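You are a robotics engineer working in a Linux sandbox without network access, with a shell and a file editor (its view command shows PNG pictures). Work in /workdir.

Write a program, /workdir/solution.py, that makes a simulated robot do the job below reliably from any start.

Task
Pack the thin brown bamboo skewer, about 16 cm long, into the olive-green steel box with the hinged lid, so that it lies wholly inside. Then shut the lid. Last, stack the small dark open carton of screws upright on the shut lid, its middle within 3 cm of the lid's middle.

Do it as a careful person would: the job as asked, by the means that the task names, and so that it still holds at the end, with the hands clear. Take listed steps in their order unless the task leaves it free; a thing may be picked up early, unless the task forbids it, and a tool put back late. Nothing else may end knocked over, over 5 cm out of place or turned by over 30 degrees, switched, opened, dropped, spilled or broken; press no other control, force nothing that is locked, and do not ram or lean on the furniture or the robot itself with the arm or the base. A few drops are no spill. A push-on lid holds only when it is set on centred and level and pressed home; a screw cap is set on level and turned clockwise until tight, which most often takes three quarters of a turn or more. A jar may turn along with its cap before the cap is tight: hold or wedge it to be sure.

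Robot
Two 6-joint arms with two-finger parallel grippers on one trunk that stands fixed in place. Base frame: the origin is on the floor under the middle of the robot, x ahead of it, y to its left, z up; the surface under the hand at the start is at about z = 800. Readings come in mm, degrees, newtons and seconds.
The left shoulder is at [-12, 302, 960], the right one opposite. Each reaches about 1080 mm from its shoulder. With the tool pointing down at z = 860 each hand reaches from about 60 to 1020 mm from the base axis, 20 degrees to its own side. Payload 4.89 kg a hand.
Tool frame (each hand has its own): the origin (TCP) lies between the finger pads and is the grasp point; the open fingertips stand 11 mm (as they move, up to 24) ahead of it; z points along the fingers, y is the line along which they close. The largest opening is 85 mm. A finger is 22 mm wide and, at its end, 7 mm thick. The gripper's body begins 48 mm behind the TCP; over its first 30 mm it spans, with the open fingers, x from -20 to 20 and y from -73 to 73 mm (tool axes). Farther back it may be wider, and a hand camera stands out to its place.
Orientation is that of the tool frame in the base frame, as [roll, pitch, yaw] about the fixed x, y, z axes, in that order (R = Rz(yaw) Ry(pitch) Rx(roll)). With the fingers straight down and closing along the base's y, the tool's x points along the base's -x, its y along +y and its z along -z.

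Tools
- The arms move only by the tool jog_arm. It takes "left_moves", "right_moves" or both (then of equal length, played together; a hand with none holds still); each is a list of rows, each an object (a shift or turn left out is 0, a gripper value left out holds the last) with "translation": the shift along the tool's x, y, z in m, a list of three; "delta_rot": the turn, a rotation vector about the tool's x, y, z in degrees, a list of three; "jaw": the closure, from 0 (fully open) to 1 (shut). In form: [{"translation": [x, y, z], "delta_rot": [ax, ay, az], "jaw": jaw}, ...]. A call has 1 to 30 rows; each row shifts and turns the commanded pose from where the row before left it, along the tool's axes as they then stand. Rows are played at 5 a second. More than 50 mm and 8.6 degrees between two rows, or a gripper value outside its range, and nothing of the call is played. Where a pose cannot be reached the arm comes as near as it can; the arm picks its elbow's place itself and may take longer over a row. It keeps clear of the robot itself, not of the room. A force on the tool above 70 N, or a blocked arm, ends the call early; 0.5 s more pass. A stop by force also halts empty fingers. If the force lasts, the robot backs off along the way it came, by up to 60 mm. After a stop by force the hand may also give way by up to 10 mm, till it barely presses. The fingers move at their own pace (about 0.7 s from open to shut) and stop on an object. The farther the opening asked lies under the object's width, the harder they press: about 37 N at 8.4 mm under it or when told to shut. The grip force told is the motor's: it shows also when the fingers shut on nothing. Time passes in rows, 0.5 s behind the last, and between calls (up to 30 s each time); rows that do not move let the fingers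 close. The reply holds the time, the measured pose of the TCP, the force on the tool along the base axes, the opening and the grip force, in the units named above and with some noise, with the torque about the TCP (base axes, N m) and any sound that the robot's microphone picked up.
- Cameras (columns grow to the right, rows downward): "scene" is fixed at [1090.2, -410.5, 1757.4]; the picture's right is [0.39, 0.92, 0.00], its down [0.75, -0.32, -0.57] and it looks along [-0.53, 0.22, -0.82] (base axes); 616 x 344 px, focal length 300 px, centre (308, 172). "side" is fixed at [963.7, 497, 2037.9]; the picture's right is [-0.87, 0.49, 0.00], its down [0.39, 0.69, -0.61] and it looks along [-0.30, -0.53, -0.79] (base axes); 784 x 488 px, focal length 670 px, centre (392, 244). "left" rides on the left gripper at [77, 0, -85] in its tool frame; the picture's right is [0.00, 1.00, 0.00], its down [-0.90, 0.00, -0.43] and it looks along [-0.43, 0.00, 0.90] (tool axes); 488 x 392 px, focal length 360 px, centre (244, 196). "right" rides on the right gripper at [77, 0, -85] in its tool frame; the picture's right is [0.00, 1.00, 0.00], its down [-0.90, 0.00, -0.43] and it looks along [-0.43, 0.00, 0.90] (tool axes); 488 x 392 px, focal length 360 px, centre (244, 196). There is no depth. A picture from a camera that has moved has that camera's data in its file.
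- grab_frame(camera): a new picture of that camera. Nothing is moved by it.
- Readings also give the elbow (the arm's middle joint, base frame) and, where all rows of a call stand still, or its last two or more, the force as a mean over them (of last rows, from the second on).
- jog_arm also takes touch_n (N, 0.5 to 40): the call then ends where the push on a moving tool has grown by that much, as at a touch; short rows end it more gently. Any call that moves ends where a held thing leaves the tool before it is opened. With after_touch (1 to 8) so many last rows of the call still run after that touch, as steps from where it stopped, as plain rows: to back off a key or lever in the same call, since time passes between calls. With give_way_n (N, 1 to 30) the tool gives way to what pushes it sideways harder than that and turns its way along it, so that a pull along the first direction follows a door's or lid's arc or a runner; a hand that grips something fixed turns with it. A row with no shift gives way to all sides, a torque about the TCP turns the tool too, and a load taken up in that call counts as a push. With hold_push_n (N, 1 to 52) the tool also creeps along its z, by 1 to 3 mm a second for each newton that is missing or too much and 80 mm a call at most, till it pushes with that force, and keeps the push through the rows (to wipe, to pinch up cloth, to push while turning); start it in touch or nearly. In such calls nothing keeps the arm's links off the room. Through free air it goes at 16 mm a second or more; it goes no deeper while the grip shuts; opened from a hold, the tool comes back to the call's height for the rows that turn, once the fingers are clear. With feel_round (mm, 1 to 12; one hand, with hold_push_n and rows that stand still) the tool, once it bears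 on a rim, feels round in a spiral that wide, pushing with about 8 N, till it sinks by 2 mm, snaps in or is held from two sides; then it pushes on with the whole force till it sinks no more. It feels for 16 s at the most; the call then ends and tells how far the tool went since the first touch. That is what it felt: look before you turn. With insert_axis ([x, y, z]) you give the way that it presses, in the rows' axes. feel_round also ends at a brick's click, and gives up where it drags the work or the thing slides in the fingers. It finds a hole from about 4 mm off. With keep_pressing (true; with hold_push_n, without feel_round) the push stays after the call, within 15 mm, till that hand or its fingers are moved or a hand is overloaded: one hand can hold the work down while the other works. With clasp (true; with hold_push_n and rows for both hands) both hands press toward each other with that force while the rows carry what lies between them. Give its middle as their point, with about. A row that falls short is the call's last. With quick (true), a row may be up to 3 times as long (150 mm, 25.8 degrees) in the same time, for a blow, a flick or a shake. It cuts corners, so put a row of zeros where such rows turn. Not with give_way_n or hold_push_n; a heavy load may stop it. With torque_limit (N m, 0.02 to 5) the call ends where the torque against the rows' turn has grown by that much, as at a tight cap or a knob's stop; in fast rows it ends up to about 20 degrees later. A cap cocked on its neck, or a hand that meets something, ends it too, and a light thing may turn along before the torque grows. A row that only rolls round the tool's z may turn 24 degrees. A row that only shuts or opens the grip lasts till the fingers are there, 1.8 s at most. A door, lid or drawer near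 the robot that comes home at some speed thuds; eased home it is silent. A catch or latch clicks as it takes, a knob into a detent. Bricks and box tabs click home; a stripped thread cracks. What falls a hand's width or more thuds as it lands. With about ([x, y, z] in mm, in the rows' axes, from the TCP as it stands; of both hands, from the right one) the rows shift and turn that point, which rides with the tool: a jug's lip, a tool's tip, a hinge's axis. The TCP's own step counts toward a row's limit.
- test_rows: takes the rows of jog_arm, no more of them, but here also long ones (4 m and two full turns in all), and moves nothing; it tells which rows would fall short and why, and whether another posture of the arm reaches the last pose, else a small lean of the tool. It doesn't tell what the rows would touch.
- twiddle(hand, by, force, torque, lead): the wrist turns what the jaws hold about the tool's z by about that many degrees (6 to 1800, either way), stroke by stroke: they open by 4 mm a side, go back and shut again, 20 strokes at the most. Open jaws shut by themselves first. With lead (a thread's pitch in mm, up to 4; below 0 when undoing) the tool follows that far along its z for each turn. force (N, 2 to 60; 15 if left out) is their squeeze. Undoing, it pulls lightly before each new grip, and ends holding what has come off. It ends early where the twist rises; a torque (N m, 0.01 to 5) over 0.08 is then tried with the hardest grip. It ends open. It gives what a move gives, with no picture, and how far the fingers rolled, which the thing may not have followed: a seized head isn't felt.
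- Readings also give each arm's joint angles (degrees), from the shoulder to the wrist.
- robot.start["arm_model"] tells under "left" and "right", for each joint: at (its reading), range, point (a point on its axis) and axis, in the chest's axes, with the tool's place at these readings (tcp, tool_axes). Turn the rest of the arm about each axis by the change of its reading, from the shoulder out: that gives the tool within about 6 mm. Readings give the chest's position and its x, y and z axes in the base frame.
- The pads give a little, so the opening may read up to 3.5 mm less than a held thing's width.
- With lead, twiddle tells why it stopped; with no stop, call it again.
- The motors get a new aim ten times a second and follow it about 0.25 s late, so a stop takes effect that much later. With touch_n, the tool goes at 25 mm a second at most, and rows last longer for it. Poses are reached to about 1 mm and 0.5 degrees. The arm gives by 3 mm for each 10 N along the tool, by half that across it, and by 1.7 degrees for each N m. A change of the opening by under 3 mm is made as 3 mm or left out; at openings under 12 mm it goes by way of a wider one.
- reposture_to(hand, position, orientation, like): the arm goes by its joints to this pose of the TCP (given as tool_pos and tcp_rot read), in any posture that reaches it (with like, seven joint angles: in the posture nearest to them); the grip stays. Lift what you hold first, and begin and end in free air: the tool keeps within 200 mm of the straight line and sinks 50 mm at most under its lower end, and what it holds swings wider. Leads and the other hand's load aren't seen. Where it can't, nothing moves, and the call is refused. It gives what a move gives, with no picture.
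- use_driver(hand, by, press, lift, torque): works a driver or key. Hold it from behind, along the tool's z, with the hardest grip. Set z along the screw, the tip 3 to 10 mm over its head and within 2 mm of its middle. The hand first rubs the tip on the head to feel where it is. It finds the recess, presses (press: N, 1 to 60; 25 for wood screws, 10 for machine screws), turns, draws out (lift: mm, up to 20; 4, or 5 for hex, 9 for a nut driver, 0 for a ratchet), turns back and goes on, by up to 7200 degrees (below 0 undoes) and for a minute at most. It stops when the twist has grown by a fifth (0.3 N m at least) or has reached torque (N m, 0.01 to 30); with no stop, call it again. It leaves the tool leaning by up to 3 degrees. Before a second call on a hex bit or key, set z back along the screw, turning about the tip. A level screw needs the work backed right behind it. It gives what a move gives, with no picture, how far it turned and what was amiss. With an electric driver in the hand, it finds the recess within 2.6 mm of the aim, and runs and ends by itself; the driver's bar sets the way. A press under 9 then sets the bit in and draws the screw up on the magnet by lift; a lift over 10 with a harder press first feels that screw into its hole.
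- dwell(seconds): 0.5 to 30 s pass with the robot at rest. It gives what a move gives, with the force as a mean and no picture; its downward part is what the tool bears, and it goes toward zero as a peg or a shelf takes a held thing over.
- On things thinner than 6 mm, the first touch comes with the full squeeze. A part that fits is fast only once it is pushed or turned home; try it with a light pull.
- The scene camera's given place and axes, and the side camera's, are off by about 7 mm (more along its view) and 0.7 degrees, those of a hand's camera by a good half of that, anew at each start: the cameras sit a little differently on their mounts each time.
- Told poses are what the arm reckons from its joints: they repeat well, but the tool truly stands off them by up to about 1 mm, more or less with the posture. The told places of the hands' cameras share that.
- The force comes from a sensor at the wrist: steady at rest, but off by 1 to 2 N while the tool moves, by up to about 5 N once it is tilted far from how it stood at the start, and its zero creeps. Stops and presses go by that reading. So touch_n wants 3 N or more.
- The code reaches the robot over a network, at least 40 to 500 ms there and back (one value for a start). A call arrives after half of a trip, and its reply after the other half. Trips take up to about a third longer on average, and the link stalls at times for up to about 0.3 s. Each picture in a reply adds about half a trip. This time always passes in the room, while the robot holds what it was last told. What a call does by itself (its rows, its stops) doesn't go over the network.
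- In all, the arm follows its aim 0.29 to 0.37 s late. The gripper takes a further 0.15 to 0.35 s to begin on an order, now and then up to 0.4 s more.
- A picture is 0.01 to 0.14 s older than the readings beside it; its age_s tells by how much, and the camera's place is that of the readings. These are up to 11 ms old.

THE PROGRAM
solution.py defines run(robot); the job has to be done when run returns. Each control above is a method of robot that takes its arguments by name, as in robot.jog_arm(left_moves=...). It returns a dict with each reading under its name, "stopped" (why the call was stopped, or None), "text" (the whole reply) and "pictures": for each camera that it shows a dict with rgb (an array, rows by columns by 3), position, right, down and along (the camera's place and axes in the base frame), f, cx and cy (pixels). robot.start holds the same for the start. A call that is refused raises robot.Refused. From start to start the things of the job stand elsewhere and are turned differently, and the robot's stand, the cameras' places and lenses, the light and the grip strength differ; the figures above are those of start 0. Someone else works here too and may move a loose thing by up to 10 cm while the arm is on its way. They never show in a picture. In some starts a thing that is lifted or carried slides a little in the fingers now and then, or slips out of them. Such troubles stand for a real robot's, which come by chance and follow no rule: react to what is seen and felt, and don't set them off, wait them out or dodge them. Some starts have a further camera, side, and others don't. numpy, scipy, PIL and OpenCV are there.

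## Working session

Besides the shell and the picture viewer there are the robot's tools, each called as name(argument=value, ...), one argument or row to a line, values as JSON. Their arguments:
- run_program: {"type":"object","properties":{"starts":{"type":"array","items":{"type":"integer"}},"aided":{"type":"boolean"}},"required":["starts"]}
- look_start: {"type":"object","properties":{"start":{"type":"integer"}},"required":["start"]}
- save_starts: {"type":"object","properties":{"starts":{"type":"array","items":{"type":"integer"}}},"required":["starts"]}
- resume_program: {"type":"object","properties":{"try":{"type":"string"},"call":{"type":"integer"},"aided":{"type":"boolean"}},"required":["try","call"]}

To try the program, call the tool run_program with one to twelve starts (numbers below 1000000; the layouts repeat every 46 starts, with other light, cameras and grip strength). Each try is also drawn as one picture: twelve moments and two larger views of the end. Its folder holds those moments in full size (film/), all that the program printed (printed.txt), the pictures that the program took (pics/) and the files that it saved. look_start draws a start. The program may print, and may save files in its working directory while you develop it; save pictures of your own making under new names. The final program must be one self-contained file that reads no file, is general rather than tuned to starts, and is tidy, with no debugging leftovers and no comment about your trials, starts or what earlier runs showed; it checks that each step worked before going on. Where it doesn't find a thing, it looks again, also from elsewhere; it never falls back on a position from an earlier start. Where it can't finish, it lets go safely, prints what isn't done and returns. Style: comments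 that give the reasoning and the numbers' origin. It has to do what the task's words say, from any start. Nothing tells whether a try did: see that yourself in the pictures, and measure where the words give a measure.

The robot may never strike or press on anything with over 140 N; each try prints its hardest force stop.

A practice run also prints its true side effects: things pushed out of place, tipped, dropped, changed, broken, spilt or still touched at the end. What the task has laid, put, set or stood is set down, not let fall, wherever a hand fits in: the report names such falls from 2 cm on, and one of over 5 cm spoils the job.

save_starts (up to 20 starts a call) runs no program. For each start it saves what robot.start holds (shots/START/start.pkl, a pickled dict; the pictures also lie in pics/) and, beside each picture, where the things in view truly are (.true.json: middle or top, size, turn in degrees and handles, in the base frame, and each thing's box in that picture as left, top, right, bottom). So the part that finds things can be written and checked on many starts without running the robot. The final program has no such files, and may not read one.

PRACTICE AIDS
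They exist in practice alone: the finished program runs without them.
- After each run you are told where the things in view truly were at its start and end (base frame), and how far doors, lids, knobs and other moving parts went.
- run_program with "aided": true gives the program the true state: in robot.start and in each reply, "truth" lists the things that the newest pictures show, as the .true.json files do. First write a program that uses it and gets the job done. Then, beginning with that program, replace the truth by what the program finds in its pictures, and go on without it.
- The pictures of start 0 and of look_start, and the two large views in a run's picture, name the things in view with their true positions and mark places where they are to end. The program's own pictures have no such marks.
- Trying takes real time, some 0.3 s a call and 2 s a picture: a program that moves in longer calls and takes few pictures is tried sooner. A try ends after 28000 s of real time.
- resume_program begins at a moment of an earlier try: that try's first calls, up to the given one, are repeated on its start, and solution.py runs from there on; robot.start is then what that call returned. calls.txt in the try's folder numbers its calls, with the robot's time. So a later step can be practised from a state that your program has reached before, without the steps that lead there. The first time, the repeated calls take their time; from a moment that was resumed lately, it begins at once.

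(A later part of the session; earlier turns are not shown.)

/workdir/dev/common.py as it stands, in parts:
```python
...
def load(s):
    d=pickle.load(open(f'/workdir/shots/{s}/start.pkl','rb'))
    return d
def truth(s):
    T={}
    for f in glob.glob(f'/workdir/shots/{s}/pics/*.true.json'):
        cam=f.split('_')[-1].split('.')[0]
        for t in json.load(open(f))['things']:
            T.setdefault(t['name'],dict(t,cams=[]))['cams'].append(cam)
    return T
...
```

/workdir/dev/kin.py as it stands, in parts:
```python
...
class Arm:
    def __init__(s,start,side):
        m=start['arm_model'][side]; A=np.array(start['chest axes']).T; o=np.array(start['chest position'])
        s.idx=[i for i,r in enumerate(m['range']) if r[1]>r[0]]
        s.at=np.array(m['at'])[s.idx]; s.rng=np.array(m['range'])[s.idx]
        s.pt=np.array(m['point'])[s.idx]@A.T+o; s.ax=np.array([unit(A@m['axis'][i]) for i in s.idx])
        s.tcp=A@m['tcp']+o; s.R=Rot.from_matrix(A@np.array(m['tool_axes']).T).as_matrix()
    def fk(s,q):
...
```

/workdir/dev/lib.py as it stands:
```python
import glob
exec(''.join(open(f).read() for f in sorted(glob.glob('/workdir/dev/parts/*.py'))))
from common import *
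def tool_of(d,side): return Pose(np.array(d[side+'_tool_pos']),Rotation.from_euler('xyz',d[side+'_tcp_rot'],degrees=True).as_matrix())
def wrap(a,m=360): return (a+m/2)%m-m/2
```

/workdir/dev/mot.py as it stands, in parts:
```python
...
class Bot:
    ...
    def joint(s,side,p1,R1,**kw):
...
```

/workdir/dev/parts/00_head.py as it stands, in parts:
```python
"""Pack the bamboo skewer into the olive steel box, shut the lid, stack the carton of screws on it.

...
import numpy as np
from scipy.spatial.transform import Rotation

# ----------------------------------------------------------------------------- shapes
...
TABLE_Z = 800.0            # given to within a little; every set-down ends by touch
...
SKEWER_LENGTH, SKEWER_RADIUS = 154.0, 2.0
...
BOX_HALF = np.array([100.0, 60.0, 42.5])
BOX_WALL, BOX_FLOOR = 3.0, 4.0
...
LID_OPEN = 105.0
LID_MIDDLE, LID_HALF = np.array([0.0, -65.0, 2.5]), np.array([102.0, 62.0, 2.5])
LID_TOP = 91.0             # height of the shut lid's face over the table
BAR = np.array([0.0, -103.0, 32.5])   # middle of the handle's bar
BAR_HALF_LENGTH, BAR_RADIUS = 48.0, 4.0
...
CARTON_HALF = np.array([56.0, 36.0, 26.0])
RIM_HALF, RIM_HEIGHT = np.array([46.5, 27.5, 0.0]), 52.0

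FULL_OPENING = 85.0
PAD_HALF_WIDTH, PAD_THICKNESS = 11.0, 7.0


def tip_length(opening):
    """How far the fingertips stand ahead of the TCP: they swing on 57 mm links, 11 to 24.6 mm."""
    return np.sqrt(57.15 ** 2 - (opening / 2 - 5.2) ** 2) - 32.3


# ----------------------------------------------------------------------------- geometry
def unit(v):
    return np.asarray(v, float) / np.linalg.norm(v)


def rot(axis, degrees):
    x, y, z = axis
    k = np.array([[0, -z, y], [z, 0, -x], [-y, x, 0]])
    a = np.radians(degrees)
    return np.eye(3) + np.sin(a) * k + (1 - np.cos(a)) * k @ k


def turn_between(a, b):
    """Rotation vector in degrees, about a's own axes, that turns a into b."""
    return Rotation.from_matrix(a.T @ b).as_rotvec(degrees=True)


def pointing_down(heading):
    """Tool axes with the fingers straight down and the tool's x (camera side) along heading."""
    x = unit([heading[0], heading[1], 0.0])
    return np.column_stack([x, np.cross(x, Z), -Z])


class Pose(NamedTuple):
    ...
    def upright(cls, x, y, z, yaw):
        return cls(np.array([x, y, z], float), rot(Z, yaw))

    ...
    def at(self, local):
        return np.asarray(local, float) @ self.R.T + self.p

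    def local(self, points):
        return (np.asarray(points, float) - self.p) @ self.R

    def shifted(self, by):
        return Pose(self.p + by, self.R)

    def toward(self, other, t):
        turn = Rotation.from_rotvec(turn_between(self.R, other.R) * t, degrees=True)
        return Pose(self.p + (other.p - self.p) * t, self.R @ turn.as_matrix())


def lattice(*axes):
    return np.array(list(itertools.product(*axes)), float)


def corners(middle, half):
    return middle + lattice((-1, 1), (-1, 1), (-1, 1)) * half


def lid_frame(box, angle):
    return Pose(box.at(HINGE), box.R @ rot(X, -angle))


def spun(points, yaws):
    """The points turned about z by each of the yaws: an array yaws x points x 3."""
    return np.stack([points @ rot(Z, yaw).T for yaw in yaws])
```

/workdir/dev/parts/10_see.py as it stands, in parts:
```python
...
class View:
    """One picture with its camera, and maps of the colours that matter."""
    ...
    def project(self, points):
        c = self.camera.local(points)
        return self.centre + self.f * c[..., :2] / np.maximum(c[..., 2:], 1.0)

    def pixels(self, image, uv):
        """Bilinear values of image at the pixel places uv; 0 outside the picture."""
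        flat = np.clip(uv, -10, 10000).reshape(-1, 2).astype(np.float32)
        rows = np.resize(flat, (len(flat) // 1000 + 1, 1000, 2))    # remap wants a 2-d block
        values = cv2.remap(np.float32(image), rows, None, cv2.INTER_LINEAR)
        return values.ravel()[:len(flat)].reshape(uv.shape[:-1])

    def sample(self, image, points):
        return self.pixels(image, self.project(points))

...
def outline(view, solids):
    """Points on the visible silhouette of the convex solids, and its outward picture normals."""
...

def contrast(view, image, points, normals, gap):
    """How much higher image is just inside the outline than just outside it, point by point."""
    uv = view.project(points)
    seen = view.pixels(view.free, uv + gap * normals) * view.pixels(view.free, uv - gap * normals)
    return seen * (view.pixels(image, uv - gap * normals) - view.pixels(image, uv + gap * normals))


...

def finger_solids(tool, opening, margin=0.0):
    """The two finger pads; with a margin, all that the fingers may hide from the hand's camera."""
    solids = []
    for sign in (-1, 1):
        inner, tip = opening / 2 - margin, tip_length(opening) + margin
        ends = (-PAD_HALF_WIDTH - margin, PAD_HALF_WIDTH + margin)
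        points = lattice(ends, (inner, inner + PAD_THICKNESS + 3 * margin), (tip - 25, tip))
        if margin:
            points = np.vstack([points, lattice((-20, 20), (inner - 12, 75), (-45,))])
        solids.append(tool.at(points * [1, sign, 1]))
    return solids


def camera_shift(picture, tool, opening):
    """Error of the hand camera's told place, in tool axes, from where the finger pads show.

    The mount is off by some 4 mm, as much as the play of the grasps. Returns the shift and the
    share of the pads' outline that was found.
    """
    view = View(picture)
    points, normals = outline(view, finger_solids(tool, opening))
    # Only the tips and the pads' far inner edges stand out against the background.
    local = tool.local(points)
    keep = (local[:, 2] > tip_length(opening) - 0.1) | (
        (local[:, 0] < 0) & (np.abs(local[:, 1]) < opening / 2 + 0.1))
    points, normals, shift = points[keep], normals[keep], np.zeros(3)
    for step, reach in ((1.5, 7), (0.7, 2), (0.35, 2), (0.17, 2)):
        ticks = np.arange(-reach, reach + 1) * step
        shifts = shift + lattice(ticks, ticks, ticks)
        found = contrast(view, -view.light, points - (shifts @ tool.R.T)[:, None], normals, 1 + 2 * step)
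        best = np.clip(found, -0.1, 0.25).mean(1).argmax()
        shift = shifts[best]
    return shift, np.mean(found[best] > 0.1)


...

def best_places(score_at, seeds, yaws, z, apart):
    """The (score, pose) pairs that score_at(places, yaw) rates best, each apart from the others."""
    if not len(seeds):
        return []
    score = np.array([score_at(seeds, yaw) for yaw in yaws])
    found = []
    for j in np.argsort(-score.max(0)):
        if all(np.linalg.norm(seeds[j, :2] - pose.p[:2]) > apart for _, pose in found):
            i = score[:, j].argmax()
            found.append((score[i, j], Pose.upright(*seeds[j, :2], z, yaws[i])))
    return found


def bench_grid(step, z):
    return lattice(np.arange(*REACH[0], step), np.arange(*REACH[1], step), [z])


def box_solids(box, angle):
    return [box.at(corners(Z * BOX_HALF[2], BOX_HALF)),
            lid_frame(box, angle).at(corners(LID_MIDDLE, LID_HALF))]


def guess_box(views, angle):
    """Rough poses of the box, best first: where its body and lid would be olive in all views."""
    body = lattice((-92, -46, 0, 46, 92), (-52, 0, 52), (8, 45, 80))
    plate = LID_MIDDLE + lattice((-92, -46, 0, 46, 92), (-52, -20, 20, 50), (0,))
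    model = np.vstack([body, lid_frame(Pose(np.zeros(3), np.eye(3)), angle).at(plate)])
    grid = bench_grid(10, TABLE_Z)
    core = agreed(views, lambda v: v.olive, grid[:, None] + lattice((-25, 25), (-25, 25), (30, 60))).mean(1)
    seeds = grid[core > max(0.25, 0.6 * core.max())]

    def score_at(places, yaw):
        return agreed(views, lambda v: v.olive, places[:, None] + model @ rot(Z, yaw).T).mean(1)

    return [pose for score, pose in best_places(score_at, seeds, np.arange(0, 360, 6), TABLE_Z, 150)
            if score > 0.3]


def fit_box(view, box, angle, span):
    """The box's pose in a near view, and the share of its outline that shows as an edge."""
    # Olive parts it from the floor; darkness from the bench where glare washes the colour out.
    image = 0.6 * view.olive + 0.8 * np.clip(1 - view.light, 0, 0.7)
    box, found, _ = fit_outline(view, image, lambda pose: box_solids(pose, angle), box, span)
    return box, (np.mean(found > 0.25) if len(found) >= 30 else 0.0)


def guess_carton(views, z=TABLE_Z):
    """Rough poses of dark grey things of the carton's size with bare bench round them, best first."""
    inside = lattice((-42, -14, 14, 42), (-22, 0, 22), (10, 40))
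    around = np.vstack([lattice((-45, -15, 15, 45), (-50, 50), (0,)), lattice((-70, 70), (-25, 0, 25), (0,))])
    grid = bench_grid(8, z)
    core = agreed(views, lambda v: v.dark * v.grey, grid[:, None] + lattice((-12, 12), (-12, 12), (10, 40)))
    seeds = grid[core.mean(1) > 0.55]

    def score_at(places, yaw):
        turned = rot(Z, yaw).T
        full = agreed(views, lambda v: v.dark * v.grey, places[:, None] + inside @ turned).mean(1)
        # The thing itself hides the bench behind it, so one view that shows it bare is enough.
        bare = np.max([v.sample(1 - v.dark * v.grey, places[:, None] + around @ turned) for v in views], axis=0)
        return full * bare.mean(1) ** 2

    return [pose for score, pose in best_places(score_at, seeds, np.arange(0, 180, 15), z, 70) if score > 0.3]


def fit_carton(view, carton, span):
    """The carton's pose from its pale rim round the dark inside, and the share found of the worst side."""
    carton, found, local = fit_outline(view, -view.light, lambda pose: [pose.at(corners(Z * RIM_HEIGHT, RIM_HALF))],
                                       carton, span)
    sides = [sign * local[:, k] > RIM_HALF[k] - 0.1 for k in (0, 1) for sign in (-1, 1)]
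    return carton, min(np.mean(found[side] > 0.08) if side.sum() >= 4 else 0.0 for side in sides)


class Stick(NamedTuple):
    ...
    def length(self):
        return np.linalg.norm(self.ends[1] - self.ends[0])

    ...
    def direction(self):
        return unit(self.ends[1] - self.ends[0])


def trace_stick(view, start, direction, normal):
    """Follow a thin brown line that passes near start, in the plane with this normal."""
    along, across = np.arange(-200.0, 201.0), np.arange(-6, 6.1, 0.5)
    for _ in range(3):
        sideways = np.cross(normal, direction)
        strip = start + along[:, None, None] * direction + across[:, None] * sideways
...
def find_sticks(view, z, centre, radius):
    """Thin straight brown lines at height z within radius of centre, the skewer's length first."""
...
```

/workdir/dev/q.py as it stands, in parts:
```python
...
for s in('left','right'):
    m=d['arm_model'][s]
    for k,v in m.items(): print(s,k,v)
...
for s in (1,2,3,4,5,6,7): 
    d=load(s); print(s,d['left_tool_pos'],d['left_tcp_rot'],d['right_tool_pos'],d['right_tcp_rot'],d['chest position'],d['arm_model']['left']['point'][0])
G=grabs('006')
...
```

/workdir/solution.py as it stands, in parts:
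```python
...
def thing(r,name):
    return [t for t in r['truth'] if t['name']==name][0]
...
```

View /workdir/out/m.png

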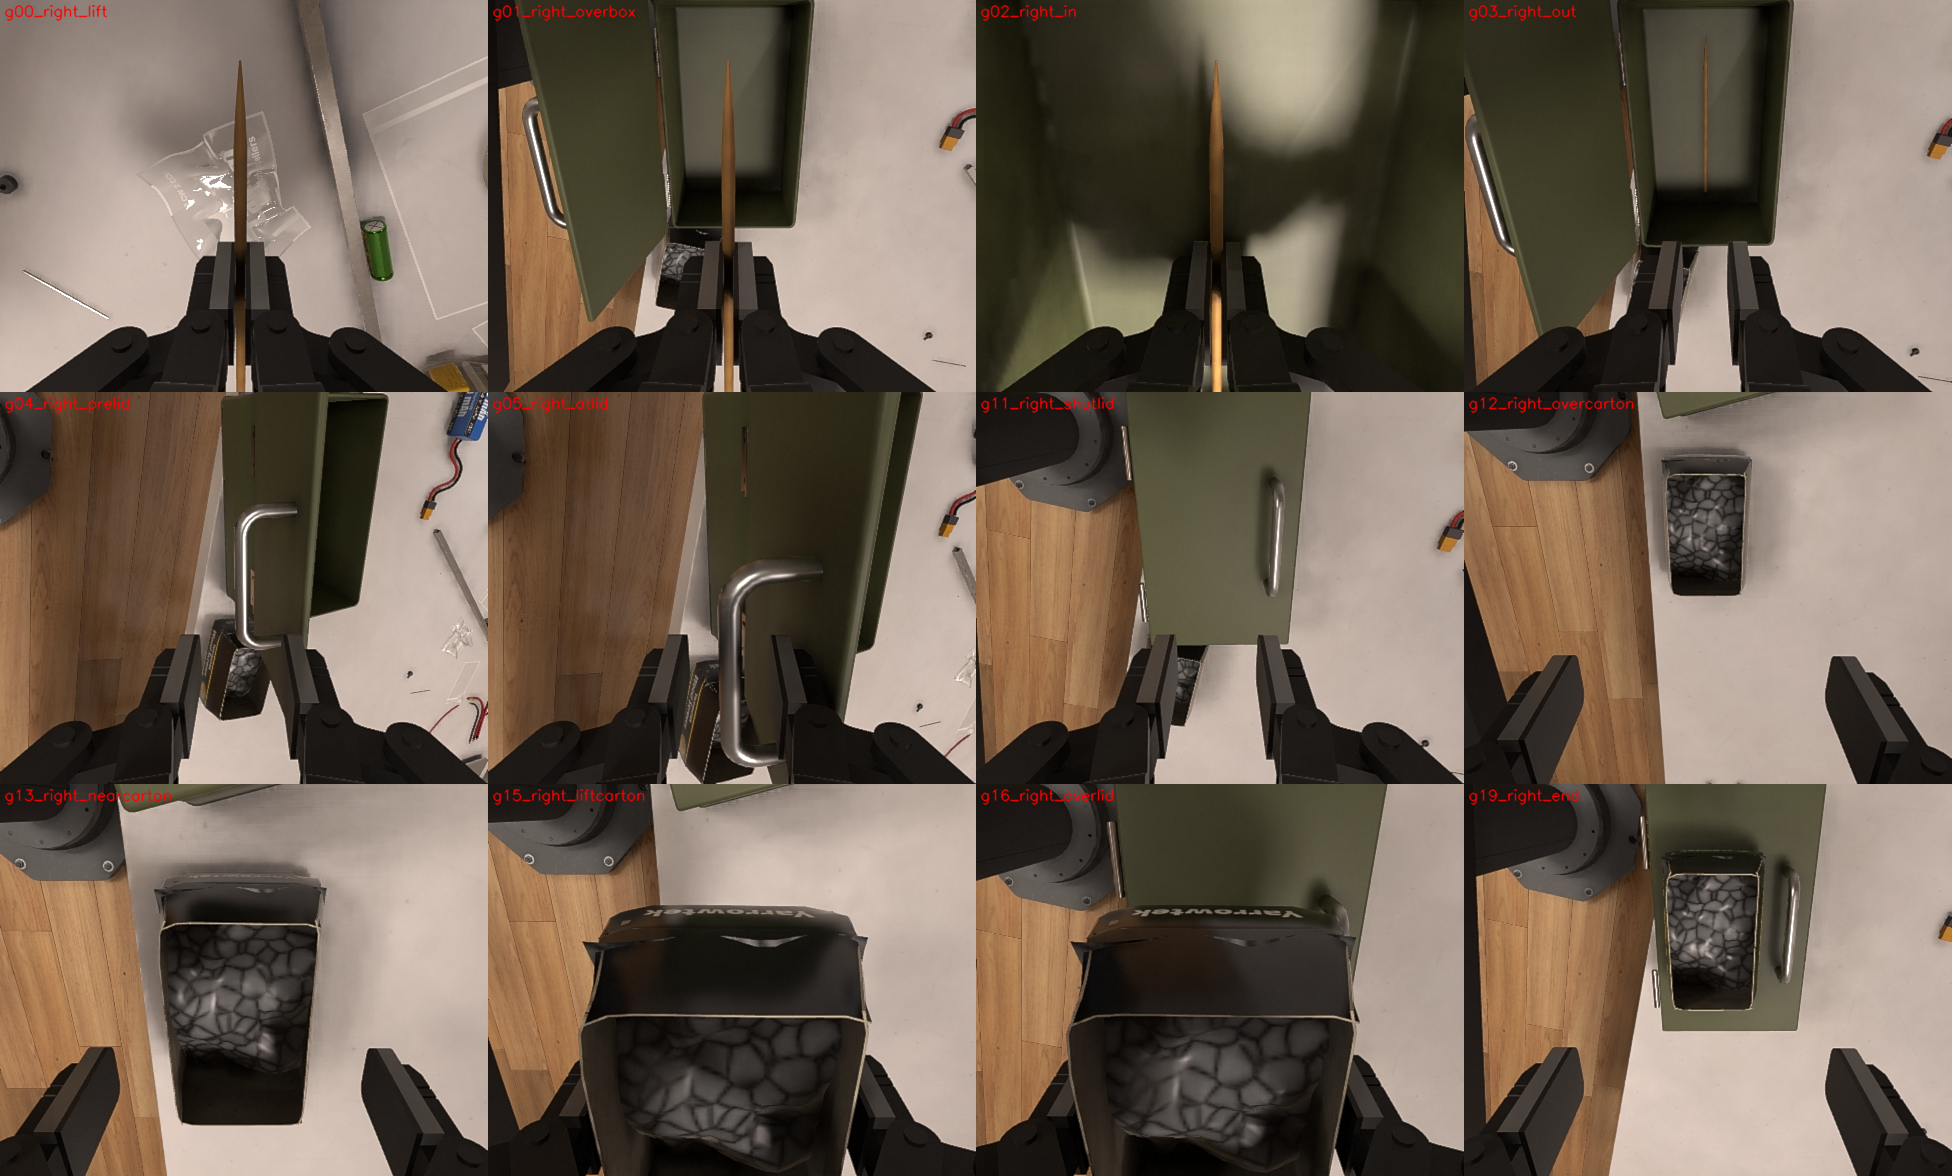

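```bash
cd /workdir/dev; cat > parts/20_arm.py <<'E'
# ----------------------------------------------------------------------------- arm model
# Moving parts are rows of balls (x, y, z, radius); an obstacle is a function that gives the
# distance of points from it.
def beads(a, b, radius):
    count = int(1.5 * np.linalg.norm(np.subtract(b, a)) / radius) + 2
    return np.column_stack([np.linspace(a, b, count), np.full(count, radius)])


def carried(balls, pose):
    return np.column_stack([pose.at(balls[:, :3]), balls[:, 3]])


def hand_balls(opening):
    """Palm, camera, cable block and finger linkages in the tool frame."""
    tip, half = tip_length(opening), opening / 2
    parts = [beads((0, 0, -88), (0, 0, -160), 38), beads((83, 0, -99), (45, 0, -130), 26),
             beads((-60, 0, -150), (-30, 0, -150), 25)]
    for x, sign in lattice((-7, 7), (-1, 1)):
        line = np.array([(x, half + 3, tip - 4), (x, half + 8, tip - 30), (x, half + 26, tip - 51),
                         (x, 55 + half / 6, -63 - half / 2)]) * [1, sign, 1]
        parts += [beads(a, b, 4.5) for a, b in zip(line, line[1:])]
    return np.vstack(parts)


def block(pose, middle, half):
    def distance(points):
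        beyond = np.abs(pose.local(points) - middle) - half
        return np.linalg.norm(np.maximum(beyond, 0), axis=1) + np.minimum(beyond.max(1), 0)
    return distance


def cloud(balls):
    return lambda points: (cdist(points, balls[:, :3]) - balls[:, 3]).min(1)


def below(z):
    return lambda points: points[:, 2] - z


def lid_obstacles(box, angle):
    lid = lid_frame(box, angle)
    return [block(lid, LID_MIDDLE, LID_HALF),
            block(lid, BAR - 14 * Z, [BAR_HALF_LENGTH, BAR_RADIUS, 14 + BAR_RADIUS])]   # bar and its legs


class Chain:
    """Kinematics of one arm, from the joint axes that the robot tells."""

    def __init__(self, start, side):
        model = start["arm_model"][side]
        chest = Pose(np.array(start["chest position"], float), np.array(start["chest axes"]).T)
        self.real = [i for i, (low, high) in enumerate(model["range"]) if high > low]
        self.home = np.array(model["at"])[self.real]
        self.points = chest.at(np.array(model["point"])[self.real])
        self.axes = [unit(chest.R @ model["axis"][i]) for i in self.real]
        axes = Rotation.from_matrix(chest.R @ np.array(model["tool_axes"]).T).as_matrix()
        self.tool, self.base = Pose(chest.at(model["tcp"]), axes), self.points[0]
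        self.limits = np.array(model["range"])[self.real] + [6, -6]
        self.limits[2, 0] = 16       # so bent, the elbow keeps more reach in hand than the model errs
        self.limits[4] = 30, 150     # the wrist stays well away from its singular postures

    def forward(self, joints):
        """The tool's pose, and a point and the axis of each joint."""
        link, points, axes = Pose(np.zeros(3), np.eye(3)), [], []
        for point, axis, change in zip(self.points, self.axes, joints - self.home):
            points.append(link.at(point))
            axes.append(link.R @ axis)
            turn = rot(axis, change)
            link = Pose(link.at(point - turn @ point), link.R @ turn)
        return Pose(link.at(self.tool.p), link.R @ self.tool.R), np.array(points), np.array(axes)

    def solve(self, goal, near=None):
        """Joints for the goal, found on from near or else in the starting posture; None if out of reach."""
        joints = self.home.copy() if near is None else near.copy()
        if near is None:
            bearing = [np.degrees(np.arctan2(*(pose.p - self.base)[1::-1])) for pose in (self.tool, goal)]
            joints[0] += (bearing[1] - bearing[0]) * self.axes[0][2]
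            tool, _, axes = self.forward(joints)
            joints[5] += tool.R @ turn_between(tool.R, goal.R) @ axes[5]
        for _ in range(25):
            tool, points, axes = self.forward(joints)
            # A radian counts as 200 mm, the length of the hand.
            error = np.r_[goal.p - tool.p, 200 * tool.R @ np.radians(turn_between(tool.R, goal.R))]
            if np.abs(error).max() < 0.3:
                if near is None:
                    joints[5] = (joints[5] + 180) % 360 - 180
                return joints if np.all((joints > self.limits[:, 0]) & (joints < self.limits[:, 1])) else None
            jacobian = np.column_stack([np.cross(axes, tool.p - points), 200 * axes])
            step = np.degrees(jacobian @ np.linalg.solve(jacobian.T @ jacobian + 50 * np.eye(6), error))
            joints += step * min(1, 30 / np.abs(step).max())
            joints[2] = max(joints[2], 2)
        return None

    def balls(self, joints, hand):
        """Balls of the column and upper arm, of the forearm, and of the wrist with the given hand."""
        tool, points, axes = self.forward(joints)
        elbow = points[2] + axes[1] * ((points[1] - points[2]) @ axes[1])
        flange = points[5] - 100 * tool.R[:, 2]
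        upper = [beads(self.base - 150 * Z, self.base, 65), beads(self.base, points[1], 62),
                 beads(points[1], elbow, 52), beads(elbow, points[2], 58)]
        wrist = [beads(points[3], points[4], 44), beads(points[4], flange, 44), beads(flange, points[5], 42)]
        return np.vstack(upper), beads(points[2], points[3], 42), np.vstack(wrist + [carried(hand, tool)])

    def room(self, joints, hand, obstacles):
        """Least distance of the arm from the obstacles and from itself."""
        upper, forearm, end = self.balls(joints, hand)
        moving = np.vstack([upper[upper[:, 2] > self.base[2] + 100], forearm, end])
        gaps = [(obstacle(moving[:, :3]) - moving[:, 3]).min() for obstacle in obstacles]
        gaps.append((cloud(upper)(end[:, :3]) - end[:, 3]).min() - SELF_MARGIN)
        gaps.append((cloud(forearm)(end[-len(hand):, :3]) - hand[:, 3]).min())
        return min(gaps)

    def trace(self, poses, joints, hand, obstacles, margin):
        """Joints at the last of the poses; None if one is out of reach or has less room than margin."""
        for pose in poses:
            joints = self.solve(pose, joints)
            if joints is None or self.room(joints, hand, obstacles) < margin:
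                return None
        return joints

    def routes(self, joints, start, goal):
        """Ways through free air, shortest first: straight, then over the top, drawn in to keep in reach."""
        end = self.solve(goal)
        if end is None:
            return
        # The hand turns as it would if the joints ran straight, so the wrist never winds past its stop.
        turns = [self.forward(joints + (end - joints) * t)[0].R for t in np.linspace(0, 1, 13)[1:-1]]
        for height, inward in ((0, 0), (260, 0), (260, 90), (330, 0), (330, 170), (0, 170)):
            up, down = (self.lifted(pose, max(TABLE_Z + height - pose.p[2], 0), inward) for pose in (start, goal))
            across = [Pose(p, R) for p, R in zip(np.linspace(up.p, down.p, 13)[1:-1], turns)]
            yield spaced([start, up, *across, down, goal], TRAVEL_STEP)

    def route(self, joints, start, goal, hand, obstacles):
        """The first route with TRAVEL_MARGIN of room, or as much as its ends have; None if there is none."""
        end = self.solve(goal)
        if end is None:
            return None
        margin = min(TRAVEL_MARGIN, self.room(joints, hand, obstacles) - 4, self.room(end, hand, obstacles) - 4)
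        return next((path for path in self.routes(joints, start, goal)
                     if self.trace(path, joints, hand, obstacles, margin) is not None), None)

    def lifted(self, pose, up, inward=0.0):
        return pose.shifted(up * Z + inward * unit((self.base - pose.p) * [1, 1, 0]))


def spaced(poses, step):
    """Evenly spaced poses along the given ones, without the first: at most step mm and 7 degrees apart."""
    lengths = [max(np.linalg.norm(b.p - a.p) / step, np.linalg.norm(turn_between(a.R, b.R)) / 7, 1e-6)
               for a, b in zip(poses, poses[1:])]
    marks = np.r_[0, np.cumsum(lengths)]
    places = np.interp(np.linspace(0, marks[-1], int(marks[-1]) + 2)[1:], marks, np.arange(len(poses)))
    legs = np.minimum(places.astype(int), len(poses) - 2)
    return [poses[leg].toward(poses[leg + 1], place - leg) for leg, place in zip(legs, places)]


E
cat > parts/30_hand.py <<'E'
# ----------------------------------------------------------------------------- moving
class Setback(Exception):
    """A step went wrong in a way that looking again and trying anew may mend."""


class Hand:
    """One arm with its gripper and camera. Moves start from the measured pose, so errors don't add up."""

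    def __init__(self, robot, side):
        self.robot, self.side = robot, side
        self.chain = Chain(robot.start, side)
        self.note(robot.start)
        self.load = None            # balls of what it holds, in the tool frame
        self.shift, self.shift_support = np.zeros(3), 0.0
        self.start_view = self.view_of(robot.start)

    def note(self, reply):
        read = {key: np.array(reply[f"{self.side}_{key}"], float)
                for key in ("tool_pos", "tcp_rot", "joint angles", "force", "grip_width")}
        self.pose = Pose(read["tool_pos"], Rotation.from_euler("xyz", read["tcp_rot"], degrees=True).as_matrix())
        self.joints, self.force = read["joint angles"][self.chain.real], read["force"]
        self.opening = float(read["grip_width"])

    def balls(self, opening=None):
        own = hand_balls(self.opening if opening is None else opening)
        return own if self.load is None else np.vstack([own, self.load])

    def view_of(self, reply):
        picture = reply["pictures"][self.side]
        if self.opening > FULL_OPENING - 2:
            shift, support = camera_shift(picture, self.pose, self.opening)
            if support > max(self.shift_support, 0.6):
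                self.shift, self.shift_support = shift, support
        return View(picture, self.pose.R @ self.shift, finger_solids(self.pose, self.opening, 4))

    def look(self):
        return self.view_of(self.robot.grab_frame(camera=self.side))

    def play(self, rows, **guard):
        """Play rows; returns why they were stopped, or None."""
        for first in range(0, len(rows), 30):
            reply = self.robot.jog_arm(**{f"{self.side}_moves": rows[first:first + 30]}, **guard)
            self.note(reply)
            if reply["stopped"]:
                return reply["stopped"]
        return None

    def follow(self, poses, opening=None, **guard):
        jaw = {} if opening is None else {"jaw": 1 - opening / FULL_OPENING}
        return self.play([{"translation": (a.local(b.p) / 1000).tolist(),
                           "delta_rot": turn_between(a.R, b.R).tolist(), **jaw}
                          for a, b in zip([self.pose, *poses], poses)], **guard)

    def go(self, poses, opening=None):
        """Follow the poses through free air and make sure that the last one is reached."""
        stopped = self.follow(poses, opening)
        if stopped or np.linalg.norm(self.pose.p - poses[-1].p) > 12:
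            raise Setback(f"the {self.side} arm fell short of its goal ({stopped or 'out of reach'})")

    def line(self, *goals, step=20, opening=None):
        self.go(spaced([self.pose, *goals], step), opening)

    def probe(self, goal, touch=4):
        """Go straight toward goal; True if the hand touched something on the way."""
        stopped = self.follow(spaced([self.pose, goal], 4), touch_n=touch)
        if stopped and "left the tool" in stopped:
            raise Setback("what the hand held has slipped out")
        return bool(stopped)

    def bear_down(self, depth, push):
        """Lower the hand by up to depth, till it presses on something with push. True if it does."""
        free, goal = self.force[2], self.pose.shifted(-depth * Z)
        for _ in range(4):
            if not self.probe(goal, 3):
                return False
            # At a touch the hand eases off again, and the sensor's noise may feign one.
            for _ in range(5):
                if self.force[2] - free > push:
                    return True
                self.follow([self.pose.shifted(-0.7 * Z)])
        return False

    def grip(self, opening):
        self.play([{"jaw": 1 - opening / FULL_OPENING}])

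    def holds(self, width):
        return abs(self.opening - width) < 0.3 * width ** 0.5 + 1.5     # pads give, and card more so


E
python3 - <<'E'
import re
p='/workdir/dev/parts/00_head.py'; s=open(p).read()
s=s.replace("from scipy.spatial.transform import Rotation\n","from scipy.spatial.distance import cdist\nfrom scipy.spatial.transform import Rotation\n")
s=s.replace("PAD_HALF_WIDTH, PAD_THICKNESS = 11.0, 7.0\n","""PAD_HALF_WIDTH, PAD_THICKNESS = 11.0, 7.0
CAMERA_AT, CAMERA_TILT = np.array([77.0, 0.0, -85.0]), 25.5     # the hand's camera in the tool frame

CLUTTER_Z = TABLE_Z + 110  # other loose things on the bench stay under this
TRAVEL_STEP = 36.0         # mm a row, that is 180 mm a second
TRAVEL_MARGIN = 25.0
SELF_MARGIN = 15.0         # the controller keeps about this far from the robot's own parts
""")
open(p,'w').write(s.rstrip('\n')+'\n\n\n')
p='/workdir/dev/parts/10_see.py'; s=open(p).read()
open(p,'w').write(s.rstrip('\n')+'\n\n\n')
E
```

```text
(no output)
```

```bash
cd /workdir/dev; python3 - <<'E'
p='/workdir/dev/parts/00_head.py'; s=open(p).read()
s=s.replace('''    def shifted(self, by):''','''    def __matmul__(self, other):
        return Pose(self.at(other.p), self.R @ other.R)

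    @property
    def inverse(self):
        return Pose(-self.p @ self.R, self.R.T)

    def turned(self, axis, degrees):
        return Pose(self.p, self.R @ rot(axis, degrees))

    def shifted(self, by):''')
open(p,'w').write(s)

p='/workdir/dev/parts/10_see.py'; s=open(p).read()
a=s.index('def contrast('); b=s.index('def finger_solids')
s=s[:a]+'''def step_edge(view, image):
    """Edge measure: how much higher image is just inside the outline than just outside it."""
    return lambda uv, normals, gap: view.pixels(image, uv - gap * normals) - view.pixels(image, uv + gap * normals)


def rim_edge(view):
    """Edge measure: how much lighter it is on the outline, which may be a thin line, than inside it."""
    def measure(uv, normals, gap):
        line = np.max([view.pixels(view.light, uv + k * (gap - 1) * normals) for k in (-1, -0.5, 0, 0.5, 1)], axis=0)
        return line - view.pixels(view.light, uv - (gap + 2) * normals)
    return measure


def contrast(view, edge, points, normals, gap):
    """The edge measure at each point of an outline, taken gap pixels wide; 0 where it is hidden."""
    uv = view.project(points)
    seen = view.pixels(view.free, uv + gap * normals) * view.pixels(view.free, uv - gap * normals)
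    return seen * edge(uv, normals, gap)


def fit_outline(view, edge, shape, pose, span, enough):
    """Slide and turn an upright thing by up to about span till its outline lies on edges.

    shape(pose) gives its convex solids; a contrast over enough counts no more. Returns the pose,
    and the contrast and place in the thing's frame of each point of the outline.
    """
    step = span / 4
    per_mm = view.f / max(view.camera.local(pose.p)[2], 50.0)
    for reach in (4, 2, 2, 2, 2, 2):
        points, normals = outline(view, shape(pose))
        if len(points) < 12:
            return pose, np.zeros(0), np.zeros((0, 3))
        gap = np.clip(0.8 * step * per_mm, 1.2, 8)       # wide enough to bridge a step of the search
        ticks = np.arange(-reach, reach + 1) * step
        yaws = np.degrees(ticks / np.linalg.norm((points - pose.p)[:, :2], axis=1).max())
        shifts = lattice(ticks, ticks, [0])
        moved = spun(points - pose.p, yaws)[:, None] + (pose.p + shifts)[None, :, None]
        score = np.clip(contrast(view, edge, moved, normals, gap), -0.1, enough).mean(-1)
        i, j = np.unravel_index(score.argmax(), score.shape)
        pose = Pose(pose.p + shifts[j], rot(Z, yaws[i]) @ pose.R)
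        step /= 2
    points, normals = outline(view, shape(pose))
    return pose, contrast(view, edge, points, normals, max(2.5, 1.2 * per_mm)), pose.local(points)


'''+s[b:]
s=s.replace("found = contrast(view, -view.light, points - (shifts @ tool.R.T)[:, None], normals, 1 + 2 * step)","found = contrast(view, edge, points - (shifts @ tool.R.T)[:, None], normals, 1 + 2 * step)")
s=s.replace("    points, normals, shift = points[keep], normals[keep], np.zeros(3)\n","    points, normals = points[keep], normals[keep]\n    edge, shift = step_edge(view, -view.light), np.zeros(3)\n")
a=s.index('def best_places('); b=s.index('def bench_grid')
s=s[:a]+'''def best_places(score_at, seeds, yaws, apart, least):
    """Up to four distinct poses that score_at(places, yaw) rates over least, best first."""
    score = np.array([score_at(seeds, yaw) for yaw in yaws]) if len(seeds) else np.zeros(0)
    found = []
    while len(found) < 4 and score.size and score.max() > least:
        i, j = np.unravel_index(score.argmax(), score.shape)
        found.append(Pose.upright(*seeds[j], yaws[i]))
        alike = np.cos(np.radians(yaws - yaws[i])) > np.cos(np.radians(apart[1]))
        score[np.outer(alike, np.linalg.norm(seeds - seeds[j], axis=1) < apart[0])] = 0
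    return found


'''+s[b:]
s=s.replace('''    return [pose for score, pose in best_places(score_at, seeds, np.arange(0, 360, 6), TABLE_Z, 150)
            if score > 0.3]''','''    return best_places(score_at, seeds, np.arange(0, 360, 6), (150, 60), 0.3)''')
s=s.replace('''    return [pose for score, pose in best_places(score_at, seeds, np.arange(0, 180, 15), z, 70) if score > 0.3]''','''    return best_places(score_at, seeds, np.arange(0, 180, 15), (70, 180), 0.3)''')
s=s.replace("fit_outline(view, image, lambda pose: box_solids(pose, angle), box, span)","fit_outline(view, step_edge(view, image), lambda pose: box_solids(pose, angle), box, span, 0.5)")
s=s.replace('''fit_outline(view, -view.light, lambda pose: [pose.at(corners(Z * RIM_HEIGHT, RIM_HALF))],
                                       carton, span)''','''fit_outline(view, rim_edge(view), lambda pose: [pose.at(RIM)], carton, span, 0.35)''')
open(p,'w').write(s)
p='/workdir/dev/parts/00_head.py'; s=open(p).read()
s=s.replace("RIM_HALF, RIM_HEIGHT = np.array([46.5, 27.5, 0.0]), 52.0\n","RIM_HALF = np.array([46.5, 27.5])\nRIM = np.array([(x * RIM_HALF[0], y * RIM_HALF[1], 52.0) for x in (-1, 1) for y in (-1, 1)])\n")
open(p,'w').write(s)
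E
cat > parts/40_job.py <<'E'
# ----------------------------------------------------------------------------- grips
class Cargo(NamedTuple):
    """A thing to carry. Its frame stands on its underside, with x along its length."""
    name: str
    width: float        # between the pads
    opening: float      # of the fingers as they come and go
    rise: float         # of the hand over the place where it takes or leaves the thing
    balls: np.ndarray
    grips: list         # (cost, tool pose in the thing's frame)
    rolls: tuple        # how far the hand may lean about the thing's length to reach it


def grip_at(point, pitch, pads):
    """Tool pose that has its own point pads at point, closing across x, the camera's side raised by pitch."""
    axes = pointing_down(X) @ rot(Y, pitch)
    return Pose(np.asarray(point, float) - axes @ pads, axes)


# The very tips take the skewer: a pitched hand with their lower corner. 12 mm off its middle
# toward the camera, its end is in the picture.
SKEWER = Cargo("skewer", 2 * SKEWER_RADIUS, 18.0, 150.0,
               beads((-SKEWER_LENGTH / 2, 0, 6), (SKEWER_LENGTH / 2, 0, 6), 6),
               [(pitch + 0.25 * abs(along - 12),
                 grip_at((along, 0, SKEWER_RADIUS), pitch, (-min(pitch, 9), 0, tip_length(4) - SKEWER_RADIUS)))
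                for pitch, along in lattice((0, 9, 18, 27), (-55, -35, -12, 12, 35, 55))],
               (0, -4, 4))
# 30 mm up, the pads cover the carton's widest part, and their slim ends fit beside the lid's handle.
CARTON = Cargo("carton", 2 * CARTON_HALF[1], FULL_OPENING, 125.0,
               beads((-25, 0, 30), (25, 0, 30), 38),
               [(abs(pitch) + 0.5 * abs(along) + 3 * (height - 30), grip_at((along, 0, height), pitch, (0, 0, 0)))
                for pitch, along, height in lattice((0, -12, 12, 24), (0, -20, 20), (30, 35))],
               (0,))

# The carton's middle goes this far toward the hinge from the box's, so that a finger, opened by
# 4 mm, fits between it and the handle. That is 19 mm from the lid's middle; 30 are allowed.
STACK_OFFSET, STACK_TOLERANCE = 17.0, 27.0
HANDLE_OPENING = 22.0      # leaves about 7 mm each way between the bar and the lid


def handle_grip(box, angle, side, shut_lean, pitch):
    """Tool pose on the handle's bar with the lid at angle. The bar rolls between the pads.

    On the open lid the hand leans back 33 degrees, so that its knuckles clear the lid's edge.
    """
    lean = shut_lean + (33 - shut_lean) * angle / LID_OPEN
    axes = box.R @ rot(X, -lean) @ pointing_down(side * X) @ rot(Y, pitch)
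    return Pose(lid_frame(box, angle).at(BAR) - 12 * axes[:, 2], axes)


def both_ways(pose):
    return [pose, pose.turned(Z, 180)]


def flat_distance(a, b):
    return np.linalg.norm((a - b)[:2])


# ----------------------------------------------------------------------------- the job
class Job:
    def __init__(self, robot):
        self.robot = robot
        self.hands = [Hand(robot, side) for side in ("right", "left")]
        self.active = None
        self.parked = []
        self.start_views = [hand.start_view for hand in self.hands] + [View(robot.start["pictures"]["scene"])]
        self.box, self.lid_angle = None, LID_OPEN
        self.last_seen = {}         # name of a cargo: pose where it was last seen or let go
        self.cargo, self.taken_at = None, None
        self.setbacks = 0

    # ------------------------------------------------------------------------- getting about
    @staticmethod
    def rest_pose(hand):
        """High up beside the robot, where the arm hides nothing and leaves the other one room."""
        outward = np.sign(hand.chain.base[1])
        return Pose(hand.chain.base + [240, 200 * outward, 270], pointing_down((-1, -0.6 * outward)))

    def robot_obstacles(self, hand):
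        other = next(h for h in self.hands if h is not hand)
        resting = other.chain.balls(other.chain.solve(self.rest_pose(other)), hand_balls(FULL_OPENING))
        trunk = block(Pose(np.zeros(3), np.eye(3)), 0, [45 + SELF_MARGIN, 45 + SELF_MARGIN, 2000])
        return [trunk, cloud(np.vstack(resting) + [0, 0, 0, SELF_MARGIN])]

    def box_obstacles(self):
        if self.box is None:        # it may be anywhere, and its open lid is 210 mm high
            return [below(TABLE_Z + 210)]
        return [block(self.box, Z * BOX_HALF[2], BOX_HALF), *lid_obstacles(self.box, self.lid_angle)]

    def obstacles(self, hand):
        return self.robot_obstacles(hand) + self.box_obstacles()

    def route(self, hand, goal, opening, start=None, load=None):
        """A way through free air to goal, from the hand's pose or from start; None if there is none."""
        joints = hand.joints if start is None else hand.chain.solve(start)
        balls = hand.balls(opening) if load is None else np.vstack([hand_balls(opening), load])
        return hand.chain.route(joints, hand.pose if start is None else start, goal, balls,
                                self.obstacles(hand) + [below(CLUTTER_Z - TRAVEL_MARGIN / 2)])

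    def park(self, hand):
        if hand not in self.parked:
            path = self.route(hand, self.rest_pose(hand), hand.opening)
            if path is None:
                raise Setback(f"the {hand.side} arm has no free way to its rest")
            hand.go(path)
            self.parked.append(hand)

    def travel(self, hand, path, opening=None):
        """Take the other arm out of the way, then go."""
        self.park(next(h for h in self.hands if h is not hand))
        self.active, self.parked = hand, [h for h in self.parked if h is not hand]
        hand.go(path, opening)

    def change_cost(self, hand):
        return 0 if self.active in (hand, None) else 1

    # ------------------------------------------------------------------------- finding
    def look_at(self, point, distance):
        """A hand's view down on point from about that far. After each setback it is from another side."""
        options = []
        for hand in [self.active] if self.cargo else self.hands:
            wanted = hand.pose.yaw + 100 * self.setbacks
            for tilt, heading in lattice((10, 25, 40, 52), range(0, 360, 30)):
                axes = pointing_down(rot(Z, heading) @ X) @ rot(Y, CAMERA_TILT - tilt)
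                pose = Pose(point - axes @ (CAMERA_AT + distance * rot(Y, -CAMERA_TILT) @ Z), axes)
                cost = (4 * tilt + 0.3 * abs((heading - wanted + 180) % 360 - 180) + 70 * self.change_cost(hand)
                        + 0.1 * flat_distance(pose.p, hand.chain.base))
                options.append((cost, hand, pose))
        opening = None if self.cargo else FULL_OPENING
        for _, hand, pose in sorted(options, key=lambda option: option[0]):
            joints = hand.chain.trace([pose], None, hand.balls(opening), self.obstacles(hand), TRAVEL_MARGIN)
            path = joints is not None and self.route(hand, pose, opening)
            if path:
                self.travel(hand, path, opening)
                return hand.look()
        return None

    def overviews(self):
        """Sets of wide views: those of the start, then new ones from high over the bench, part by part."""
        yield self.start_views
        for x, y in ((620, -80), (520, -380), (520, 300), (850, -150), (850, 150)):
            view = self.look_at(np.array([x, y, TABLE_Z]), 520)
            if view:
                yield [view]

    def search(self, name, last, guess, sight):
        """Look closely where the thing last was, then wherever the wide views suggest it."""
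        found = last and sight(last)
        for views in () if found else self.overviews():
            found = next(filter(None, map(sight, guess(views))), None)
            if found:
                break
        if not found:
            raise Setback(f"the {name} was not found")
        return found

    def find_box(self):
        last, self.box = self.box, None if self.setbacks else self.box
        self.box, self.lid_angle = self.search("box", last, lambda views: guess_box(views, self.lid_angle)[:1],
                                               lambda rough: self.sight_box(rough, last))

    def sight_box(self, rough, last):
        for _ in range(2):
            view = self.look_at(rough.p + 60 * Z, 370)
            fits = [(*fit_box(view, pose, angle, 24), angle) for angle in (LID_OPEN, 0.0)
                    for pose in [rough] + guess_box([view], angle)] if view else []
            # Shut, the box looks alike both ways round, but nobody turns it that far.
            fits = [fit for fit in fits if fit[2] or not last or fit[0].R[:, 0] @ last.R[:, 0] > 0]
            if not fits:
                return None
            box, support, angle = max(fits, key=lambda fit: fit[1])
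            trace('box', box, support, angle)
            if support > 0.7 and flat_distance(box.p, rough.p) < 60:
                return box, angle
            rough = box
        return None

    def refit_box(self, view):
        """Correct the box's pose from a view just before touching it; False if it has been moved."""
        box, support = fit_box(view, self.box, self.lid_angle, 10)
        trace('refit', box, support)
        if support < 0.6 or flat_distance(box.p, self.box.p) > 10:
            return False
        self.box = box
        return True

    def find_skewer(self):
        def guess(views):
            sticks = [stick for view in views for stick in find_sticks(view, TABLE_Z + 2, (700, 0), 600)]
            return [stick.pose for stick in sticks if stick.length > 110 or not all(stick.closed)][:3]

        def sight(rough):
            for _ in range(2):
                view = self.look_at(rough.p, 330)
                sticks = find_sticks(view, TABLE_Z + 3, rough.p, 240) if view else []
                trace('sticks', [(s.pose, round(s.length), s.closed) for s in sticks])
                if not sticks:
                    return None
                rough = sticks[0].pose
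                # The point tapers out of sight, so the skewer measures up to 20 mm short.
                if all(sticks[0].closed) and sticks[0].length > SKEWER_LENGTH - 24:
                    return rough
            return None

        self.last_seen["skewer"] = self.search("skewer", self.last_seen.get("skewer"), guess, sight)
        return self.last_seen["skewer"]

    def find_carton(self):
        def sight(rough):
            for _ in range(2):
                view = self.look_at(rough.p + 40 * Z, 290)
                if not view:
                    return None
                on_lid = [pose for pose in guess_carton([view], TABLE_Z + LID_TOP) if self.over_box(pose.p)]
                fits = [fit_carton(view, pose, 20) for pose in [rough] + guess_carton([view]) + on_lid]
                carton, support = max(fits, key=lambda fit: fit[1])
                trace('carton', carton, support)
                if support < 0.6:
                    return None
                if flat_distance(carton.p, rough.p) < 70:
                    self.refit_box(view)
                    return carton
                rough = carton
            return None

        self.last_seen["carton"] = self.search("carton", self.last_seen.get("carton"), guess_carton, sight)
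        return self.last_seen["carton"]

    def over_box(self, points, margin=0.0):
        return np.all(np.abs(self.box.local(points)[..., :2]) < BOX_HALF[:2] - margin)

    def bare_spots(self):
        """Places between the arms where the bench is bare for a thing and the fingers round it."""
        view = self.look_at(np.array([620.0, 30.0, TABLE_Z]), 520)
        patch = lattice(np.arange(-95, 96, 5), np.arange(-60, 61, 5), [0])
        spots = [Pose.upright(x, y, TABLE_Z, yaw)
                 for x, y, yaw in lattice(range(480, 781, 40), range(-200, 281, 40), (0, 60, 120))]
        bare = view and view.free * view.grey * (view.light > 0.72)
        spots = [spot for spot in spots if view and view.sample(bare, spot.at(patch)).min() > 0.7]
        return sorted(spots, key=lambda spot: flat_distance(spot.p, np.array([600, 0, 0])))

    # ------------------------------------------------------------------------- planning
    def plan_put(self, hand, cargo, held, goals, fixtures, start=None):
        """Tool pose that sets the thing, held so in the tool frame, at one of the goals, and the way there."""
        obstacles = self.robot_obstacles(hand) + fixtures
        for goal in goals:
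            put = goal @ held.inverse
            above = put.shifted(cargo.rise * Z)
            if hand.chain.trace([put, put.toward(above, 0.3), above], None, hand_balls(cargo.width), obstacles, 6) is not None:
                path = self.route(hand, above, cargo.width, start, carried(cargo.balls, held))
                if path:
                    return put, path
        return None

    def plan_take(self, cargo, pose, goals, fixtures):
        """The plainest grip with which one hand can take the thing at pose and set it at one of the goals."""
        options = [(cost + abs(roll) + 8 * self.change_cost(hand) + 0.01 * flat_distance(pose.p, hand.chain.base),
                    hand, way.turned(X, roll) @ grip, grip.inverse)
                   for hand, way, roll, (cost, grip) in itertools.product(self.hands, both_ways(pose), cargo.rolls, cargo.grips)]
        options.sort(key=lambda option: option[0])
        obstacles = {hand: self.obstacles(hand) for hand in self.hands}
        for margin in (10, 1):
            for _, hand, take, held in options:
                # At full stretch the hand can only rise while it draws in.
                for above in (hand.chain.lifted(take, cargo.rise, inward) for inward in (0, 50)):
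                    joints = hand.chain.trace([take, take.toward(above, 0.4), above], None, hand_balls(cargo.opening),
                                              obstacles[hand], margin)
                    if joints is not None:
                        break
                path = (joints is not None and self.plan_put(hand, cargo, held, goals, fixtures, above)
                        and self.route(hand, above, cargo.opening))
                if path:
                    return hand, take, held, path
        return None

    # ------------------------------------------------------------------------- carrying
    def carry(self, cargo, find, goals, fixtures):
        """Find the thing and set it at one of goals(), by way of a bare spot if no one grip does it."""
        pose = find()
        plan = self.plan_take(cargo, pose, goals(), fixtures())
        if plan is None:
            for spot in self.bare_spots()[:12]:
                plan = (self.plan_take(cargo, spot, goals(), fixtures())
                        and self.plan_take(cargo, pose, both_ways(spot), self.box_obstacles()))
                if plan:
                    trace('relay', spot)
                    hand, held = self.take(cargo, *plan)
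                    self.put(hand, cargo, held, lambda: both_ways(spot), self.box_obstacles, at_box=False)
                    plan = self.plan_take(cargo, find(), goals(), fixtures())
                    break
        if plan is None:
            raise Setback(f"no arm can bring the {cargo.name} to the box")
        hand, held = self.take(cargo, *plan)
        self.put(hand, cargo, held, goals, fixtures, at_box=True)

    def take(self, cargo, hand, take, held, path):
        """Take the thing and lift it. Returns the hand and the thing's pose in the tool frame."""
        trace('take', hand.side, take, held.inverse)
        self.travel(hand, path, cargo.opening)
        above = path[-1]
        (self.close_on_skewer if cargo is SKEWER else self.close_on_carton)(hand, take, held, above)
        hand.grip(0)
        trace('width', hand.opening)
        if not hand.holds(cargo.width):
            hand.grip(cargo.opening)        # before rising, lest something else comes along
            raise Setback(f"the fingers missed the {cargo.name}")
        self.cargo, self.taken_at, hand.load = cargo, hand.pose, carried(cargo.balls, held)
        hand.line(hand.pose.shifted(12 * Z), step=5)
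        hand.line(Pose(above.p, hand.pose.R), step=15)
        self.check_hold(hand)
        return hand, held

    def check_hold(self, hand):
        if not hand.holds(self.cargo.width):
            raise Setback(f"the {self.cargo.name} has slipped out")

    def close_on_skewer(self, hand, take, held, above):
        """Bring the open fingertips down on the bench on both sides of the skewer."""
        hand.line(take.toward(above, 0.25))
        expected = take @ held
        stick = trace_stick(hand.look(), expected.p + SKEWER_RADIUS * Z, expected.R[:, 0], Z)
        trace('last', stick and (stick.pose, stick.length, stick.closed))
        if stick is None or stick.length < 70:
            raise Setback("the skewer is no longer where it was seen")
        # Its line is corrected; how far along it the fingers are shows once it is held.
        turn = rot(Z, np.degrees(np.arcsin(np.cross(expected.R[:, 0], stick.direction)[2])))
        middle = stick.middle + stick.direction * ((expected.p - stick.middle) @ stick.direction)
        take = Pose(middle - SKEWER_RADIUS * Z, turn @ expected.R) @ held.inverse
        hand.line(take.shifted(14 * Z), step=10)
        # Pads that don't bear on the bench ride over so thin a thing.
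        if not hand.bear_down(24, 2.0):
            raise Setback("the fingers didn't reach the bench")

    def close_on_carton(self, hand, take, held, above):
        """Bring the open fingers down on both sides of the carton."""
        hand.line(take.toward(above, 0.6))
        expected = take @ held
        carton, support = fit_carton(hand.look(), expected, 12)
        trace('last', carton, support)
        if support < 0.5:
            raise Setback("the carton is no longer where it was seen")
        take = carton @ held.inverse
        hand.line(take.shifted(48 * Z), step=10)
        if hand.probe(take) and hand.pose.p[2] > take.p[2] + 6:
            raise Setback("a finger met something beside the carton")

    def put(self, hand, cargo, held, goals, fixtures, at_box):
        """Set the held thing down at one of goals(), which follow the box if that is moved."""
        for _ in range(3):
            plan = self.plan_put(hand, cargo, held, goals(), fixtures())
            if plan is None:
                raise Setback(f"the {hand.side} arm can't set the {cargo.name} down")
            put, path = plan
            self.travel(hand, path)
            self.check_hold(hand)
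            view = hand.look()
            held = (held_skewer if cargo is SKEWER else held_carton)(view, hand.pose, held)
            trace('held', held.inverse)
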